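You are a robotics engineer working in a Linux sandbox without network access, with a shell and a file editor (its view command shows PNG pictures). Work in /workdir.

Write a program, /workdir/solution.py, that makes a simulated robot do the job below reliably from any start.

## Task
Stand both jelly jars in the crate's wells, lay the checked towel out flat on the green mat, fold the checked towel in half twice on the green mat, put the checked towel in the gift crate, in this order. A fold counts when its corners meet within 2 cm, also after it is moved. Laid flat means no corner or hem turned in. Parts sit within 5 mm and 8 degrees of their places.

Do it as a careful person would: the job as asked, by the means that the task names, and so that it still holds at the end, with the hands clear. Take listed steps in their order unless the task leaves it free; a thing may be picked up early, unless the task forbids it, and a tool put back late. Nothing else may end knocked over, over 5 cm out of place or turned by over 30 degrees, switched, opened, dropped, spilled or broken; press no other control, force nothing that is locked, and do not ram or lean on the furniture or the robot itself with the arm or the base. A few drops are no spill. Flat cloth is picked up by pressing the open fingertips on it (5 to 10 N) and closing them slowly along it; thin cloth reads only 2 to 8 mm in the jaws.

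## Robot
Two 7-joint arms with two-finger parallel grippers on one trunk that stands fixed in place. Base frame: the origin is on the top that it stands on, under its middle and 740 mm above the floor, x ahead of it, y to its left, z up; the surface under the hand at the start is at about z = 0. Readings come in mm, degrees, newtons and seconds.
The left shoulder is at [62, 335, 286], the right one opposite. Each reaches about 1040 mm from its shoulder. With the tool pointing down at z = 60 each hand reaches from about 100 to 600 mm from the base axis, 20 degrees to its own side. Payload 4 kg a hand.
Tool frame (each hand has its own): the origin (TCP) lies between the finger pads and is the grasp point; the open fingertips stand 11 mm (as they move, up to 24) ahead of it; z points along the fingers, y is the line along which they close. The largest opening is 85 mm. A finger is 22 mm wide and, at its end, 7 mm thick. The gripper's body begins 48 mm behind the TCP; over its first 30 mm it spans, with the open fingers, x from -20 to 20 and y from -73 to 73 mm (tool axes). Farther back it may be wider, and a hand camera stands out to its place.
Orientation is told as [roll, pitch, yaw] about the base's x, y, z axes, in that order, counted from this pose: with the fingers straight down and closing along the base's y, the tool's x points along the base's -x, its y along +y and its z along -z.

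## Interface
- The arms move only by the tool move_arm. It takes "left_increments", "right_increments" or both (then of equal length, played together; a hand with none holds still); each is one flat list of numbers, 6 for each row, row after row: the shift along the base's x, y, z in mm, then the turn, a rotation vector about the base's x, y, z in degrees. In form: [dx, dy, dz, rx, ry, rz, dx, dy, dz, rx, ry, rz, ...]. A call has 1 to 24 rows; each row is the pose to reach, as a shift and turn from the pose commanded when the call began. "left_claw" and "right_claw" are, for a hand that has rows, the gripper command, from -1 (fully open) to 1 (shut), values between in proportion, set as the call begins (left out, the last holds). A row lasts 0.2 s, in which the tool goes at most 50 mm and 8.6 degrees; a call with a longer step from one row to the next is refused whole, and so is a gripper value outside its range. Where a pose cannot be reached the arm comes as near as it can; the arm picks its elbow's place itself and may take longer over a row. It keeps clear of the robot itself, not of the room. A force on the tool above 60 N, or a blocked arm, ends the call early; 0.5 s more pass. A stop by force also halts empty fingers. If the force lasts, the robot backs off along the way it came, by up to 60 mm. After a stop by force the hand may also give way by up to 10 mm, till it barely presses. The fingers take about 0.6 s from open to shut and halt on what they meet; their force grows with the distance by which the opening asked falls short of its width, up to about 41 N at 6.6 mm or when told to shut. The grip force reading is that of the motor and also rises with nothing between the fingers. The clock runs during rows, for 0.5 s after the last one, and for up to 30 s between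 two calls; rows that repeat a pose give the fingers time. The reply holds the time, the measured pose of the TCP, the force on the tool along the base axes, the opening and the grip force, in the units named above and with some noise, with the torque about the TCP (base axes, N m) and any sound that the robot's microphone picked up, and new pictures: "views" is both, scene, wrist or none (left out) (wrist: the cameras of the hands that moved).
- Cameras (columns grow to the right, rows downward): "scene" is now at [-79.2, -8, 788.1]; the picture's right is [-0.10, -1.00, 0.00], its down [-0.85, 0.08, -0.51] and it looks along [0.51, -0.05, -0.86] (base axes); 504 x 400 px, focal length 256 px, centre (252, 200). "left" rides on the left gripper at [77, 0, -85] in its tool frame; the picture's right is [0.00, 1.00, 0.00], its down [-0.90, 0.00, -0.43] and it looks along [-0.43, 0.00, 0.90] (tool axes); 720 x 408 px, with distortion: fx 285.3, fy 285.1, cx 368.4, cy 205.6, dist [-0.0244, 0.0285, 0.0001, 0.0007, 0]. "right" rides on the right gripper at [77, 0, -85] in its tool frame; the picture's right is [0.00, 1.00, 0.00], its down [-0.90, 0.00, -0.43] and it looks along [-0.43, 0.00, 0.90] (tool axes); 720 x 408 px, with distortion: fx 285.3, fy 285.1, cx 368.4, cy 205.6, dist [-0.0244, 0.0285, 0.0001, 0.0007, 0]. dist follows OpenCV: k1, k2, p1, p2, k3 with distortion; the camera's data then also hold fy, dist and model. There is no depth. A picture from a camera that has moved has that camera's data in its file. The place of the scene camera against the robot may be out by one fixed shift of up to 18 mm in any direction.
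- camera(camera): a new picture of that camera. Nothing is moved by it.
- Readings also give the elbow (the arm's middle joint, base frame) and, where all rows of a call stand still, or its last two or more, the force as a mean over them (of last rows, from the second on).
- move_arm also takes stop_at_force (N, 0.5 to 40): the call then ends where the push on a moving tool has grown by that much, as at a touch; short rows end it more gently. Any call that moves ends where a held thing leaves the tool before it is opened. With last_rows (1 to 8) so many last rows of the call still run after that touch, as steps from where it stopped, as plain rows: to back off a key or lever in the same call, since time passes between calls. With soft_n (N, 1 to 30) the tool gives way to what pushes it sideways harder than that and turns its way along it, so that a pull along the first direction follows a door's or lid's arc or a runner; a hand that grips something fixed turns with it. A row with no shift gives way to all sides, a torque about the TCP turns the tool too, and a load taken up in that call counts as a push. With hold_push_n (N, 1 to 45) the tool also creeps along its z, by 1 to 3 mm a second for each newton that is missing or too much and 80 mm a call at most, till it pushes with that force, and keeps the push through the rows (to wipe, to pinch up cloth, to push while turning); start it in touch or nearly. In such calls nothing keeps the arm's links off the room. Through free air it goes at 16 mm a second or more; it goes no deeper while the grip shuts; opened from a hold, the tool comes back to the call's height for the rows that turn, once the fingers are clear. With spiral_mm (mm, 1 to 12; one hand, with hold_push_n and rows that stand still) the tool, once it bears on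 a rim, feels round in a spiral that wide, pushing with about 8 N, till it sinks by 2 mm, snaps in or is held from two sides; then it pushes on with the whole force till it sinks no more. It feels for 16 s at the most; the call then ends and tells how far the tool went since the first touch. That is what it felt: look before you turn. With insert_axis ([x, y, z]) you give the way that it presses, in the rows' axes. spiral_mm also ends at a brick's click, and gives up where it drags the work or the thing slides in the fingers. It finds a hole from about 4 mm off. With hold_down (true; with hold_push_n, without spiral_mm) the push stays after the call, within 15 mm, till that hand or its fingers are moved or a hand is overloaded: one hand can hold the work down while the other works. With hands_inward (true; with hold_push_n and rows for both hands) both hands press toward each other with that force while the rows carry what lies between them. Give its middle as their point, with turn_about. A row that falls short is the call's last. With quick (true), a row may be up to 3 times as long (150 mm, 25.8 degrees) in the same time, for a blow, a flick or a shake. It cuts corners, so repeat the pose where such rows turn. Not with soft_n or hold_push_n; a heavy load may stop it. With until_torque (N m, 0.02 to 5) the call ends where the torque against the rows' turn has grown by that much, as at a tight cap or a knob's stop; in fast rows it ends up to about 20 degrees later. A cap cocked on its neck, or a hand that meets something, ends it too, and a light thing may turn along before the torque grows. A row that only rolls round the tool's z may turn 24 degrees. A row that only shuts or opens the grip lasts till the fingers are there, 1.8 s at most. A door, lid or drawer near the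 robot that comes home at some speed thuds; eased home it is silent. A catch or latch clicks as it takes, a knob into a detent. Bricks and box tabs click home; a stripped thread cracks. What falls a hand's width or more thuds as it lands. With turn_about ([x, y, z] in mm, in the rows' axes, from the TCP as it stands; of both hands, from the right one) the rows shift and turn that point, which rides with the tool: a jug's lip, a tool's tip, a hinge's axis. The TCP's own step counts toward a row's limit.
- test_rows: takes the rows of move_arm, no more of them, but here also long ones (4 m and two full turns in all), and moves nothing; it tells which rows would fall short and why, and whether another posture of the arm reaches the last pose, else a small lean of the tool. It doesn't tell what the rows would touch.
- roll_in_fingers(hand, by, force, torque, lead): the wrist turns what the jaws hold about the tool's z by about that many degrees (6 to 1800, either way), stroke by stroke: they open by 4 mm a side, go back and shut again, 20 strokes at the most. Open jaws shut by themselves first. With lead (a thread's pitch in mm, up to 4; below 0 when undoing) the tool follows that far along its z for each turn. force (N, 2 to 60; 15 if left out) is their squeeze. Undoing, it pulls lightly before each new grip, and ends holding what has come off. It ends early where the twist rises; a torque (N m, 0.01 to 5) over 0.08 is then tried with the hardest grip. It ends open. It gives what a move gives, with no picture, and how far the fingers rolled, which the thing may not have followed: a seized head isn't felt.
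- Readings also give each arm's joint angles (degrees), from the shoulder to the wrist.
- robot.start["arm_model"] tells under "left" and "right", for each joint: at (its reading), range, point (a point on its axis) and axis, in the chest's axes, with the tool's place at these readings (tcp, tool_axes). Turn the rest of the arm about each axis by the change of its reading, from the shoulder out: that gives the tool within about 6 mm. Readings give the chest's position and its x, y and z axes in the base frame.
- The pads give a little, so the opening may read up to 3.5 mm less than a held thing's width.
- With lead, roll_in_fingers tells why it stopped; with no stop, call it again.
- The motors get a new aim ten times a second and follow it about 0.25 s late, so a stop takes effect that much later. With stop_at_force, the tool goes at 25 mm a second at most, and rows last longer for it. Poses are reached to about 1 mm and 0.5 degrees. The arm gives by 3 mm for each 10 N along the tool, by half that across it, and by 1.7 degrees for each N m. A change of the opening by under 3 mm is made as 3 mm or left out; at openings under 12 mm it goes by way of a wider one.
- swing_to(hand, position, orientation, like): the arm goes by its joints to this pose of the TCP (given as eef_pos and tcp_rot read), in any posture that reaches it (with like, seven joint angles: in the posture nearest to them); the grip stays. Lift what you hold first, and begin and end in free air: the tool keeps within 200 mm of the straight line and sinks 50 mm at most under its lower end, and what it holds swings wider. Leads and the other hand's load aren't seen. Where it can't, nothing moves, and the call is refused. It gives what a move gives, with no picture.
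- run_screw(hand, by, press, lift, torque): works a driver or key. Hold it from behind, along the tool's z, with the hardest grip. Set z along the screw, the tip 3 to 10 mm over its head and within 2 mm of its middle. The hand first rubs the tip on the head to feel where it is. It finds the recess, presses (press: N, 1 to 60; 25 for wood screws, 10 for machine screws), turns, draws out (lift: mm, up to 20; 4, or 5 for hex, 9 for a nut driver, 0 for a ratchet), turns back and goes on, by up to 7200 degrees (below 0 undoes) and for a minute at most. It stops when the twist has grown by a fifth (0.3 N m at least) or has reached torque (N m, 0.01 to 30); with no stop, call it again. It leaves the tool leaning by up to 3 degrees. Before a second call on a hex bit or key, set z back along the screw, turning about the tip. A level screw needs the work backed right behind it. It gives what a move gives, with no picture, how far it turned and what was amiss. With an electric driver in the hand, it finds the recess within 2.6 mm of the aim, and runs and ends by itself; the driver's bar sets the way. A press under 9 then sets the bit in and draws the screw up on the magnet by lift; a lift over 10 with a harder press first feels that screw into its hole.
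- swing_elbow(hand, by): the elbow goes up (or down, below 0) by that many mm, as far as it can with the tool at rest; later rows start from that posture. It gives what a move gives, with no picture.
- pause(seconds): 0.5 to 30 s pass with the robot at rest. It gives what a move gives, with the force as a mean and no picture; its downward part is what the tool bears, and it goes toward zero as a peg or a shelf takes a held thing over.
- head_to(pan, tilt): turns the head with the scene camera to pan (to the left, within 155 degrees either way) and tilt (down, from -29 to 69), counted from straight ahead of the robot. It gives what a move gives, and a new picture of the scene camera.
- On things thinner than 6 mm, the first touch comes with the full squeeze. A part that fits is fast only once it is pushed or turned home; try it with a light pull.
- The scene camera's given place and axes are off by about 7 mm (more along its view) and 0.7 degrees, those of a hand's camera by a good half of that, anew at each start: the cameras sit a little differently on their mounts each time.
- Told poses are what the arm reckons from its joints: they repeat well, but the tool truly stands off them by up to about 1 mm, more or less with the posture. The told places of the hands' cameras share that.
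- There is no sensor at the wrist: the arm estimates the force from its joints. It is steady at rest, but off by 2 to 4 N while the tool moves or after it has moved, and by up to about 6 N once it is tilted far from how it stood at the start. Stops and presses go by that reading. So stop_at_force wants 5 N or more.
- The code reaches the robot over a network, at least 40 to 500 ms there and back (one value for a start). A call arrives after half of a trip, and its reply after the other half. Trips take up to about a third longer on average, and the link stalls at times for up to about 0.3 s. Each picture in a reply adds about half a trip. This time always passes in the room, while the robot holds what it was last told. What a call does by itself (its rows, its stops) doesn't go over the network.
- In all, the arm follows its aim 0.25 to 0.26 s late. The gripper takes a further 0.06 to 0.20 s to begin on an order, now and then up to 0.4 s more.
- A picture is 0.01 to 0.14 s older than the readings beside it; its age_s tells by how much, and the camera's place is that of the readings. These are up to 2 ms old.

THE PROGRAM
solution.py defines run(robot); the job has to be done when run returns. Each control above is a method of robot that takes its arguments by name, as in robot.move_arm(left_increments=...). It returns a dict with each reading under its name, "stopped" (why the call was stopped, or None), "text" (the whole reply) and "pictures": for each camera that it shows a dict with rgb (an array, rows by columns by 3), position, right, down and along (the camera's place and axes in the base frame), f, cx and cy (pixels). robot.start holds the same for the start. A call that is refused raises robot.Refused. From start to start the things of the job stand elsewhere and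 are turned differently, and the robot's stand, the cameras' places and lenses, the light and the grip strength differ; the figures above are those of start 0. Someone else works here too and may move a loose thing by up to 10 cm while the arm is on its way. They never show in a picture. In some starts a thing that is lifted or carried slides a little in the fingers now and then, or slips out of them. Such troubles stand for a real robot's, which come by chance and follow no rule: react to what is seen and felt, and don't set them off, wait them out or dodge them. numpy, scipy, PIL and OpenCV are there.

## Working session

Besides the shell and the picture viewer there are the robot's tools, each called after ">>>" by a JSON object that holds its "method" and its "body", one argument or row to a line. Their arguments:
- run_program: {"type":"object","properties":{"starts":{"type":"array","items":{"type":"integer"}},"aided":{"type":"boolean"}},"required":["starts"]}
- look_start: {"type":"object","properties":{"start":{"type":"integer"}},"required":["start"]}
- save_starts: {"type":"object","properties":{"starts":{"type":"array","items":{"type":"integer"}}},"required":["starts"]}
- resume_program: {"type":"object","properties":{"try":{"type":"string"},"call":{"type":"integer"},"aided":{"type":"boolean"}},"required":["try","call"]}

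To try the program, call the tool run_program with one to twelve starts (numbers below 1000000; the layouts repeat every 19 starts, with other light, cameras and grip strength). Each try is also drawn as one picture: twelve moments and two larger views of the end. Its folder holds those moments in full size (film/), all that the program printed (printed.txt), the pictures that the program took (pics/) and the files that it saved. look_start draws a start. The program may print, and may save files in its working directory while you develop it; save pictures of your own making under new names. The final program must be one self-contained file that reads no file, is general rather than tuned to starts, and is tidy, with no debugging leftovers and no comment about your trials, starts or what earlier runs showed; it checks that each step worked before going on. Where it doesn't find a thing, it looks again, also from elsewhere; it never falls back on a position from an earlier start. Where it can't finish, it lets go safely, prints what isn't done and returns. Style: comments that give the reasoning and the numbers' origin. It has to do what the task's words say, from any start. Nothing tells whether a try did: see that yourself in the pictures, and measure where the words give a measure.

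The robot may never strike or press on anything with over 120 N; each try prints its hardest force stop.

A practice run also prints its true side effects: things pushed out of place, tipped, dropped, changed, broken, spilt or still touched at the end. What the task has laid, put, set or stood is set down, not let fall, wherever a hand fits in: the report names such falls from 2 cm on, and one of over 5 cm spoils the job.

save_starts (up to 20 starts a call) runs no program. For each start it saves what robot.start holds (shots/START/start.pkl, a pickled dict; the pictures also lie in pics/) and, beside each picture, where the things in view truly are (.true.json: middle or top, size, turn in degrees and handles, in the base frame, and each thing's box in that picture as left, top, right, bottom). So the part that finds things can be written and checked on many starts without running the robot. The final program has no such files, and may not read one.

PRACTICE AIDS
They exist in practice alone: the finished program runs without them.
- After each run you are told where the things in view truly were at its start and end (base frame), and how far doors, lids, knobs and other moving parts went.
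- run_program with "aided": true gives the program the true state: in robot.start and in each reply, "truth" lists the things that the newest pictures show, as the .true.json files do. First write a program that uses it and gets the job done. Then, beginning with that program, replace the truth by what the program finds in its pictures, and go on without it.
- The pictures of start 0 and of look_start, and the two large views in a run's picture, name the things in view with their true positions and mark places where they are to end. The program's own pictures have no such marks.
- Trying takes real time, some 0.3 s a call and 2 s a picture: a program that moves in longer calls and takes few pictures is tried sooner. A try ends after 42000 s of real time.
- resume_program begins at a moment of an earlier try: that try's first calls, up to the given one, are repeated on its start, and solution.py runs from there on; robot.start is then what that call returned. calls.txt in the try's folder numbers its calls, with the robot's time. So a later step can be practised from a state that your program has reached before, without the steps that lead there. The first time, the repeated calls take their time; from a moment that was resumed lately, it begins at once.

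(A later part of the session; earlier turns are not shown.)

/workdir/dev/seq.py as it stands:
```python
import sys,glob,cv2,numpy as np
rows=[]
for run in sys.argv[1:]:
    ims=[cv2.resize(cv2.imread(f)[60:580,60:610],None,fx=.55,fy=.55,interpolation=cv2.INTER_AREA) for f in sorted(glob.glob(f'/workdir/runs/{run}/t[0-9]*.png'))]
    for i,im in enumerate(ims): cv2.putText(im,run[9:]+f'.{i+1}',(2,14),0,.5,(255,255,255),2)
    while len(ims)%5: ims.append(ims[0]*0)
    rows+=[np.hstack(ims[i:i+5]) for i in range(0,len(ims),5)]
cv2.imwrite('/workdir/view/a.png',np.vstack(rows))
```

View /workdir/view/a.png

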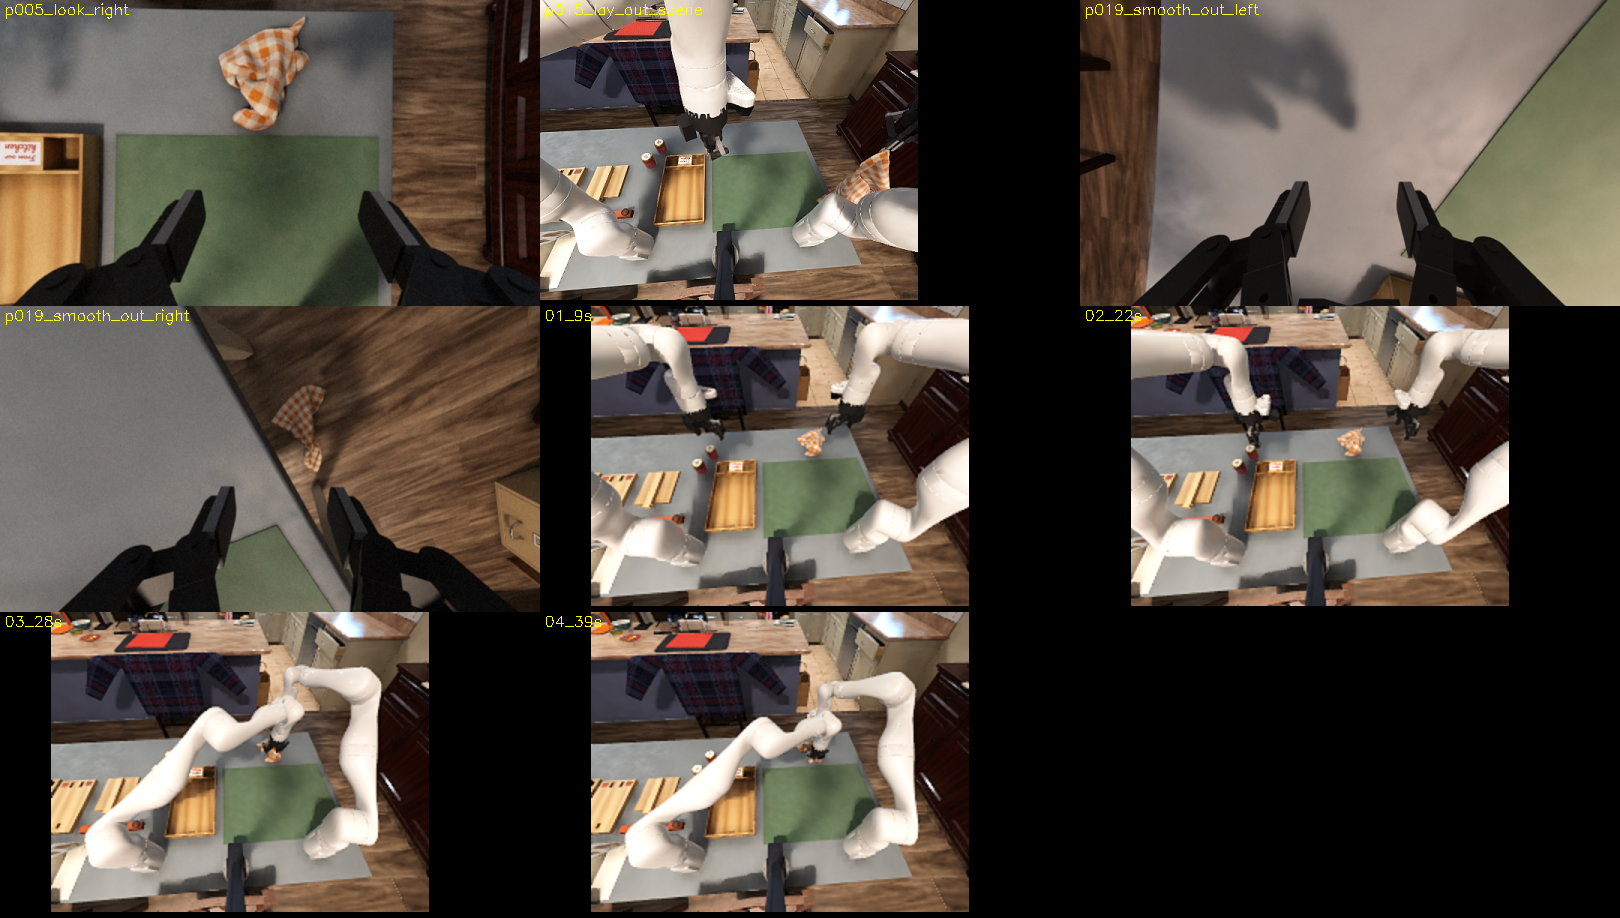

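```bash
cd /workdir; grep -h -B4 -A3 "PRINT" runs/036_start4/log.txt runs/036_start5/log.txt | grep -v "^NOTE quad\|^TOWEL" | sed 's/  */ /g' | cut -c1-260 | head -50; grep -h STOP runs/036_start*/log.txt | grep -v "lay_out.*push" | sed 's/  */ /g' | cut -c1-200 | head -30
```

```text
27 lay_out.pinch t 74.3 {'hold_push_n': 7} l:[541.3 -38.9 -0.3 113.4 -0.7 2.3] F[-1.7, 17.7, 5.6] w50.4 q[ 23 59 -27 27 12] r:[ 571. -177.1 1.2 -65. -0.1 -1.4] F[-2.1, -22.5, 8.3] w49.1 q[-10 59 -48 49 62]
28 lay_out.pinch t 80.5 {'hold_push_n': 7, 'left_claw': 1.0, 'right_claw': 1.0} l:[541.6 -38.7 4.7 113.4 -0.5 2. ] F[-2.0, 20.9, 6.8] w6.8 q[ 23 58 -27 27 12] r:[ 573. -175.5 4.4 -65.1 -0.5 -2.2] F[1.5, -20.5, 7.8] w4.9 q[-10 59 -48 49 62]
29 pinch.try_move t 82.0 l:[540.6 -37.7 22.5 113.3 -0.5 1.6] F[0.0, 20.1, -1.7] w2.0 q[ 23 57 -27 26 12] r:[ 571.6 -176.5 22.4 -65. -0.4 -1.8] F[2.2, -19.7, -0.9] w2.3 q[-10 57 -49 48 63]
30 spread.lay_out t 85.8 l:[579.2 -77.5 195.1 110.2 0. 2. ] F[-1.5, 20.8, 0.3] w2.0 q[ 21 69 -88 75 9] r:[ 601.2 -216.4 194.4 -68.7 0.2 -2. ] F[1.1, -21.7, 0.4] w2.3 q[-14 47 -55 36 75]
PRINT Trying the towel again: the left hand fell short
31 let_go.try_move t 87.2 l:[577.9 -77.3 53.3 110. -0.1 2.1] F[-2.1, 19.1, 5.6] w2.0 q[ 16 80 -87 80 1] r:[ 599.9 -217.5 53.6 -68.5 0.2 -1.4] F[1.0, -20.4, -1.4] w2.3 q[-14 57 -50 45 68]
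32 let_go.try_move t 88.8 {'left_claw': -0.06, 'right_claw': -0.06} l:[577.9 -77.3 53.4 110. -0.2 2.1] F[-1.6, 20.6, 5.6] w45.2 q[ 16 80 -87 80 1] r:[ 600.1 -217.1 53.7 -68.5 -0.1 -1.4] F[0.3, -20.6, -1.9] w45.2 q[-14 57 -50 45 68]
33 let_go.try_move t 89.8 l:[578.4 -78.1 140.2 109.9 -0.2 2.2] F[-0.8, 19.6, 2.1] w45.2 q[ 18 74 -89 77 5] r:[ 600.1 -217.4 140.1 -68.7 0.1 -1.7] F[1.0, -21.0, -0.9] w45.2 q[-15 50 -54 39 72]
--
72 test every row is in reach
NOTE option 532 [427. -35.] 0.0 [ 551. -126.] 1.0 turn -53 way 1 drop 436.0 yaws [140, -36] True
73 lay_out.pinch t 198.6 {'left_claw': -0.13, 'right_claw': -0.18} l:[408.8 -51.9 67.8 142.8 0.5 2. ] F[2.8, 15.3, 2.0] w48.4 q[ 37 41 -14 10 -18] r:[ 516.8 -149.9 68.9 -34.2 -0.3 -1.9] F[-1.8, -17.4, 0.5] w50.4 q[-12 53 -59 50 84]
PRINT Trying the towel again: the left hand fell short
74 let_go.try_move t 199.6 l:[409.4 -52.1 139.6 142.9 0.6 1.9] F[2.6, 15.6, -0.1] w48.4 q[ 36 36 -15 8 -16] r:[ 516.9 -149.1 139.8 -34.1 -0.1 -2.3] F[-3.4, -16.8, 0.8] w50.4 q[-14 48 -64 44 88]
75 park.swing t 203.7 {'hand': 'left', 'position': [420.0, 149.1056500685719, 283.0], 'orientation': [0.0, 0.0, 89.99999999999999], 'like': [-10, 25, -45, 90, 18, 75, 55]} 
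76 park.swing t 206.8 {'hand': 'right', 'position': [420.0, -430.8943499314281, 283.0], 'orientation': [0.0, 0.0, -89.99999999999999], 'like': [-45, 25, -50, 90, 22, 75, 55]} 
--
87 lay_out.pinch t 232.6 {'left_claw': -0.18} l:[ 504.2 -114.7 6.5 54.2 0.1 -0.1] F[-0.8, 0.8, 1.5] w49.7 q[ 29 64 -38 38 59]
88 lay_out.pinch t 234.6 {'hold_push_n': 7} l:[485.1 -99.9 0.2 54.2 -0. -0. ] F[1.0, -1.8, 4.2] w50.4 q[ 28 62 -37 38 56]
89 lay_out.pinch t 237.6 {'hold_push_n': 7, 'left_claw': 1.0} l:[484. -99.7 4.5 54. 0.2 0.1] F[-0.8, 0.9, 6.0] w0.0 q[ 28 62 -38 38 57]
90 pinch.try_move t 238.6 STOP stopped in row 2 (left hand): the held thing left the tool; l:[483.9 -99.9 25.2 53.9 0.1 0. ] F[-1.2, 0.0, -0.6] w0.0 q[ 28 60 -38 37 57]
PRINT Trying the towel again: the fingers shut on nothing
91 let_go.try_move t 239.3 r:[ 428.8 -307.3 24.9 -59.1 0.2 0.1] F[-0.4, 0.2, -0.6] w3.6 q[-30 45 -50 54 65]
92 let_go.try_move t 241.0 {'right_claw': -0.06} r:[ 428.8 -307.3 24.9 -59.1 0.2 0.1] F[-0.3, 0.1, -0.6] w45.2 q[-30 45 -50 54 65]
93 let_go.try_move t 242.3 l:[483.8 -99.4 141.1 54. 0.2 0.1] F[-1.0, -0.5, 0.1] w0.0 q[ 28 52 -41 32 61] r:[ 428.9 -306.8 140.1 -59.1 0.1 0.1] F[-0.1, 0.0, -0.5] w45.2 q[-40 34 -64 37 79]
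--
157 lay_out.smooth_out t 398.7 {'hold_push_n': 5} l:[357.6 -55.7 6.9 72.3 -0. -0. ] F[-0.9, -3.5, 5.5] w3.2 q[ 36 47 -24 27 32] r:[ 357.3 -403. 6.6 -95.3 0.2 0.2] F[-1.3, 0.7, 4.2] w2.9 q[-39 37 -34 53 44]
158 lay_out.smooth_out t 400.3 {'hold_push_n': 5, 'left_claw': -0.27, 'right_claw': -0.32} l:[334.8 -48.1 4.2 72.3 0. -0.3] F[1.3, -0.4, 2.1] w53.6 q[ 38 46 -24 28 29] r:[ 331.9 -400.8 4.8 -95.3 0.1 0.1] F[0.9, -1.5, 0.4] w56.0 q[-37 36 -31 57 41]
159 lay_out.smooth_out t 401.3 l:[334.8 -47.9 60. 72.3 0. -0.3] F[-2.0, -0.6, 1.2] w54.0 q[ 36 40 -27 24 32] r:[ 332.1 -401.4 59.6 -95.3 0. 0.2] F[-0.1, -0.9, -0.1] w56.0 q[-49 29 -46 41 55]
 open 0.82 top 32.0 own [[555, 35, 6], [314, -23, 3], [323, -419, 3], [580, -387, 1]] d03 423 d12 396 d01 248 d23 259 dmax 510
PRINT Not done: the towel does not lie flat
160 let_go.try_move t 402.5 l:[334.5 -47.7 139.8 72.3 0. -0.2] F[0.4, -0.1, 1.1] w54.0 q[ 33 33 -31 20 36] r:[ 332.3 -400.8 139.8 -95.3 0. 0.2] F[-0.1, -0.7, -0.7] w56.0 q[-65 19 -62 24 72]
161 park.swing t 405.1 {'hand': 'left', 'position': [420.0, 149.1056500685719, 283.0], 'orientation': [0.0, 0.0, 89.99999999999999], 'like': [-10, 25, -45, 90, 18, 75, 55]} 
162 park.swing t 407.3 {'hand': 'right', 'position': [420.0, -430.8943499314281, 283.0], 'orientation': [0.0, 0.0, -89.99999999999999], 'like': [-45, 25, -50, 90, 22, 75, 55]} 
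--
10 lay_out.pinch t 33.4 {'hold_push_n': 7} l:[ 622.7 -301.8 8.6 113.6 -12.3 28.4] F[-0.1, 1.6, 4.2] w48.8 q[ 40 72 -12 -2 26] r:[ 639.6 -395.5 -0.1 -152. -0.2 -0.1] F[-1.0, -2.1, 3.6] w49.2 q[-22 58 -32 33 11]
11 lay_out.pinch t 39.6 {'hold_push_n': 7, 'left_claw': 1.0, 'right_claw': 1.0} l:[ 622.1 -304.3 11.9 113.4 -12.5 28.7] F[-2.6, 0.6, 7.6] w3.2 q[ 40 71 -12 -2 26] r:[ 639.8 -395. 6.8 -151.4 -0.1 -0.2] F[-2.0, -0.1, 6.4] w6.5 q[-22 58 -32 33 12]
12 pinch.try_move t 41.1 l:[ 621.1 -301.7 21.3 113.5 -12.3 28.2] F[-1.0, -0.8, 0.1] w3.2 q[ 40 70 -11 -2 26] r:[ 638.5 -394.7 25. -151.9 -0. -0.1] F[-1.4, 1.9, 0.0] w2.8 q[-22 56 -33 32 13]
13 spread.lay_out t 45.1 l:[ 174.2 -160.1 449.4 101.8 -1.4 7. ] F[-4.2, 21.7, -0.1] w3.2 q[ 71 23 -10 4 -1] r:[ 176.3 -261.6 433.8 -164.2 0.7 -6.6] F[2.7, -23.1, -0.2] w2.8 q[-41 -28 -19 -16 34]
PRINT Trying the towel again: the left hand fell short
14 let_go.try_move t 49.1 STOP stopped in row 8 (left hand): the force on the tool passed i l:[ 160.7 -129.1 159.9 105. 4.6 5.1] F[-0.4, 0.2, -0.3] w3.2 q[ 92 27 27 -22 19] r:[ 157.3 -240.6 149.4 -161.4 10.2 -4.9] F[-2.0, -1.8, 1.0] w2.8 q[-44 -10 -54 -18 22]
15 let_go.try_move t 50.5 {'left_claw': -0.06, 'right_claw': -0.06} l:[ 161.6 -128.9 159.4 105.2 4.8 5.1] F[-0.2, 2.0, -0.5] w45.2 q[ 91 27 27 -22 19] r:[ 158.4 -240. 149.3 -161.3 15.8 -3.5] F[-1.1, -1.7, 2.0] w44.8 q[-44 2 -64 -8 3]
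16 let_go.try_move t 51.4 l:[ 161.7 -129. 159.4 105.2 4.8 5.2] F[-0.3, 1.8, -0.3] w45.2 q[ 92 27 27 -22 19] r:[ 158.3 -239.9 149.3 -161.3 15.9 -3.4] F[-1.3, -1.5, 1.9] w44.8 q[-44 2 -64 -8 3]
--
73 lay_out.pinch t 200.5 {'hold_push_n': 7} l:[ 449.2 -334. 2.3 131.8 -10.1 11.8] F[-3.4, -1.3, 2.7] w50.8 q[ 56 69 -15 21 -21] r:[ 636.1 -327.4 -1.3 -135.3 -0.2 0.4] F[0.0, -1.0, 6.2] w50.8 q[-17 59 -35 37 19]
74 lay_out.pinch t 206.7 {'hold_push_n': 7, 'left_claw': 1.0, 'right_claw': 1.0} l:[ 454. -332.3 5.8 132. -10.4 11.7] F[0.1, 0.9, 7.5] w2.0 q[ 55 69 -15 21 -21] r:[ 636.2 -326.1 2.2 -135. -0.3 0.3] F[-2.6, -0.3, 7.3] w2.8 q[-17 58 -35 37 19]
75 pinch.try_move t 208.4 l:[ 452.9 -331.2 22.4 131.9 -10. 11.3] F[0.6, 0.5, -1.0] w2.0 q[ 55 68 -15 20 -21] r:[ 633.6 -326.8 22.1 -135. 0.1 0.3] F[-1.8, 1.4, -0.9] w2.8 q[-17 57 -35 35 20]
76 spread.lay_out t 210.0 STOP stopped in row 5 (left hand): the held thing left the tool; l:[ 490.3 -273.9 183. 111.7 -9.5 11. ] F[-0.7, -0.1, -1.3] w0.8 q[ 49 56 -21 20 5] r:[ 660.9 -331.5 184.3 -155.1 -0.2 0.1] F[-3.2, -0.7, 0.4] w2.8 q[-14 48 -35 26 9]
PRINT Trying the towel again: stopped in row 5 (left hand): the held thing left the tool; the commanded pose is now the measured one
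77 let_go.try_move t 212.0 l:[ 489.2 -273.6 54.7 111.8 -9.6 11. ] F[-0.9, 0.3, -1.3] w0.8 q[ 48 62 -18 22 2] r:[ 660.6 -331.3 54.8 -155. -0.1 0.3] F[-0.8, 0.5, 1.2] w2.8 q[-14 55 -31 29 6]
31 spread.lay_out t 94.0 {'stop_at_force': 7} STOP stopped in row 3 (left hand): the force on the tool changed l:[ 688.1 -145.7 442.2 108.8 -33.3 26. ] F[-2.5, -0.7, -0.7] w2.3 q[ 31 38 -15 12 29] r:[
48 spread.lay_out t 140.4 {'stop_at_force': 7} STOP stopped in row 14 (left hand): the force on the tool changed l:[174.9 -9.6 309.4 133.8 0. 0.6] F[0.4, -3.4, -0.4] w3.5 q[ 32 10 -46 7 -33] r:[ 174. 
63 spread.lay_out t 184.1 {'stop_at_force': 7} STOP stopped in row 18 (right hand): the force on the tool change l:[688.7 -31.6 429.7 71. -30.6 22. ] F[-1.3, 0.2, -0.5] w2.3 q[ 6 37 -52 36 62] r:[ 691
95 spread.lay_out t 268.8 {'stop_at_force': 7} STOP stopped in row 3 (left hand): the force on the tool changed l:[ 173.6 -103.2 442.2 18.8 0.2 0.3] F[-1.5, -2.2, -0.4] w3.9 q[ 50 26 -51 21 70] r:[ 17
113 spread.lay_out t 311.6 {'stop_at_force': 7} STOP stopped in row 5 (right hand): the force on the tool changed l:[ 689. -100.8 439.3 156.1 -31.5 23.2] F[-2.6, -0.6, -1.4] w2.7 q[ 28 36 -14 9 -14] r
129 spread.lay_out t 352.1 {'stop_at_force': 7} STOP stopped in row 5 (right hand): the force on the tool changed l:[ 174.2 -114. 434.1 187.5 0.2 0.7] F[-0.5, -0.3, -0.2] w2.3 q[ 71 21 -7 2 -84] r:[ 1
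146 spread.lay_out t 397.8 {'stop_at_force': 7} STOP stopped in row 5 (left hand): the force on the tool changed l:[ 689. -151.9 440.2 170.7 -33.5 25.3] F[-1.1, -1.9, -1.8] w2.7 q[ 27 42 -34 30 -38] r
162 spread.lay_out t 440.7 {'stop_at_force': 7} STOP stopped in row 6 (right hand): the force on the tool changed l:[ 174.6 -125.3 452.8 148.4 0.1 0.7] F[-1.0, -1.6, 0.3] w3.1 q[ 58 28 -41 20 -56] r:[
15 spread.lay_out t 54.1 {'stop_at_force': 7} STOP stopped in row 6 (left hand): the held thing left the tool; l:[176. 14.4 431.4 114.7 -0.1 -0.2] F[1.1, 0.8, -1.7] w0.5 q[ 54 4 -16 1 -5] r:[ 175.3 -4
15 spread.lay_out t 48.0 {'stop_at_force': 7} STOP stopped in row 13 (left hand): the force on the tool changed l:[ 178.7 -202.4 440. 116. -3. 15.3] F[-0.4, -0.9, -1.1] w6.0 q[ 61 23 -30 14 -21] r:[ 1
31 spread.lay_out t 91.5 {'stop_at_force': 7} STOP stopped in row 5 (left hand): the force on the tool changed l:[ 686.7 -190.8 413.1 89.9 -33. 28.8] F[-0.9, 0.4, 2.4] w2.8 q[ 32 42 -21 18 43] r:[ 691
47 spread.lay_out t 131.2 {'stop_at_force': 7} STOP stopped in row 7 (right hand): the force on the tool changed l:[ 176. -126.2 273.4 100.6 -0. -0. ] F[0.2, -2.1, 1.8] w2.4 q[ 59 25 -25 10 -5] r:[ 17
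62 spread.lay_out t 171.5 {'stop_at_force': 7} STOP stopped in row 2 (left hand): the force on the tool changed l:[ 556.2 -105.4 271.2 87.1 -5.3 5.1] F[0.0, -0.2, 0.1] w3.2 q[ 33 48 -24 18 44] r:[ 557
77 spread.lay_out t 207.6 {'stop_at_force': 7} STOP stopped in row 3 (right hand): the force on the tool changed l:[ 176. -105.3 272. 86.7 0.1 0.2] F[-1.3, -5.3, -0.8] w2.8 q[ 57 22 -26 9 9] r:[ 175.3
92 spread.lay_out t 240.9 {'stop_at_force': 7} STOP stopped in row 2 (left hand): the force on the tool changed l:[ 555.5 -108.1 272.6 87.9 -5.4 5.6] F[-1.0, -4.1, -0.4] w2.4 q[ 34 47 -22 16 44] r:[ 5
16 spread.lay_out t 49.4 {'stop_at_force': 7} STOP stopped in row 7 (left hand): the force on the tool changed l:[172.1 -34.8 453.1 167.1 -1.4 6.5] F[-0.6, -5.8, -1.0] w3.6 q[ 70 5 -1 0 -59] r:[ 177.7
33 spread.lay_out t 87.4 {'stop_at_force': 7} STOP stopped in row 14 (right hand): the force on the tool change l:[686.5 -81.6 421.1 58.3 -30.8 24. ] F[-0.4, -1.4, 0.3] w2.3 q[ 21 35 -24 15 82] r:[ 69
109 spread.lay_out t 269.6 {'stop_at_force': 7} STOP stopped in row 3 (right hand): the force on the tool changed l:[174.4 -88.5 283.5 137.8 -0.2 0.7] F[-0.9, -2.7, -0.9] w2.1 q[ 66 17 -10 3 -35] r:[ 
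139 spread.lay_out t 340.0 {'stop_at_force': 7} STOP stopped in row 3 (right hand): the force on the tool changed l:[174.6 -88.4 286.3 137.7 -0.1 0.6] F[-0.6, -4.0, -1.1] w2.3 q[ 69 17 -7 2 -34] r:[ 1
15 spread.lay_out t 53.7 {'stop_at_force': 7} STOP stopped in row 24 (right hand): the force on the tool change l:[179.3 -63.6 442.9 128.1 -0.9 4.4] F[0.4, -5.1, 0.5] w2.3 q[ 49 13 -32 7 -27] r:[ 171.
32 spread.lay_out t 100.0 {'stop_at_force': 7} STOP stopped in row 6 (right hand): the force on the tool changed l:[689.6 -85.9 286. 39.2 -19.7 14.4] F[0.6, -1.9, -0.7] w2.9 q[ 19 51 -45 38 93] r:[ 69
15 spread.lay_out t 43.3 {'stop_at_force': 7} STOP stopped in row 5 (left hand): the force on the tool changed l:[180.6 -20.9 447.5 132.2 -0.1 0.7] F[-0.7, -8.7, -1.6] w3.3 q[ 60 9 -13 2 -25] r:[ 169.
14 spread.lay_out t 46.8 {'stop_at_force': 7} STOP stopped in row 24 (right hand): the force on the tool change l:[176.9 -21.8 435.9 124.8 -0.1 0.3] F[-0.8, -6.0, -0.4] w3.2 q[ 59 9 -15 2 -18] r:[ 174
51 spread.lay_out t 138.1 {'stop_at_force': 7} STOP stopped in row 4 (right hand): the force on the tool changed l:[ 689. -109.8 425.5 44.3 -30.4 23.1] F[0.7, 0.9, 0.7] w2.8 q[ 23 39 -30 23 92] r:[ 69
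113 spread.lay_out t 290.8 {'stop_at_force': 7} STOP stopped in row 3 (right hand): the force on the tool changed l:[554. -42.5 285.7 40. -1. 1.4] F[1.9, -3.9, -0.4] w2.4 q[ 28 47 -28 20 94] r:[ 556.7
144 spread.lay_out t 363.9 {'stop_at_force': 7} STOP stopped in row 4 (left hand): the force on the tool changed l:[554.3 -38. 285.7 42.5 -1.3 1.4] F[2.5, -3.5, 0.8] w2.0 q[ 23 48 -42 30 88] r:[ 556. 
32 spread.lay_out t 88.6 {'stop_at_force': 7} STOP stopped in row 7 (right hand): the force on the tool changed l:[689.3 -67. 431.3 82.1 -30. 20.4] F[-0.7, -5.3, 0.1] w3.7 q[ 19 38 -34 26 55] r:[ 689.
47 spread.lay_out t 128.8 {'stop_at_force': 7} STOP stopped in row 10 (right hand): the force on the tool change l:[175.5 -15.9 308.5 163.2 0.1 0.3] F[2.8, -6.9, 1.4] w2.5 q[ 50 8 -24 3 -58] r:[ 174.2
84 spread.lay_out t 208.9 {'stop_at_force': 7} STOP stopped in row 7 (right hand): the force on the tool changed l:[690.2 -89.7 438.5 168.2 -30.7 22.5] F[0.8, -3.8, 1.0] w3.1 q[ 27 36 -14 9 -25] r:[ 6
115 spread.lay_out t 287.1 {'stop_at_force': 7} STOP stopped in row 3 (left hand): the force on the tool changed l:[ 174.2 -117.5 451.4 184.1 0.1 0.5] F[1.3, -4.5, 1.0] w2.5 q[ 74 23 -2 0 -80] r:[ 174
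```

```bash
cd /workdir; python3 dev/seq.py 036_start{4,5,0}
```

```text
(no output)
```

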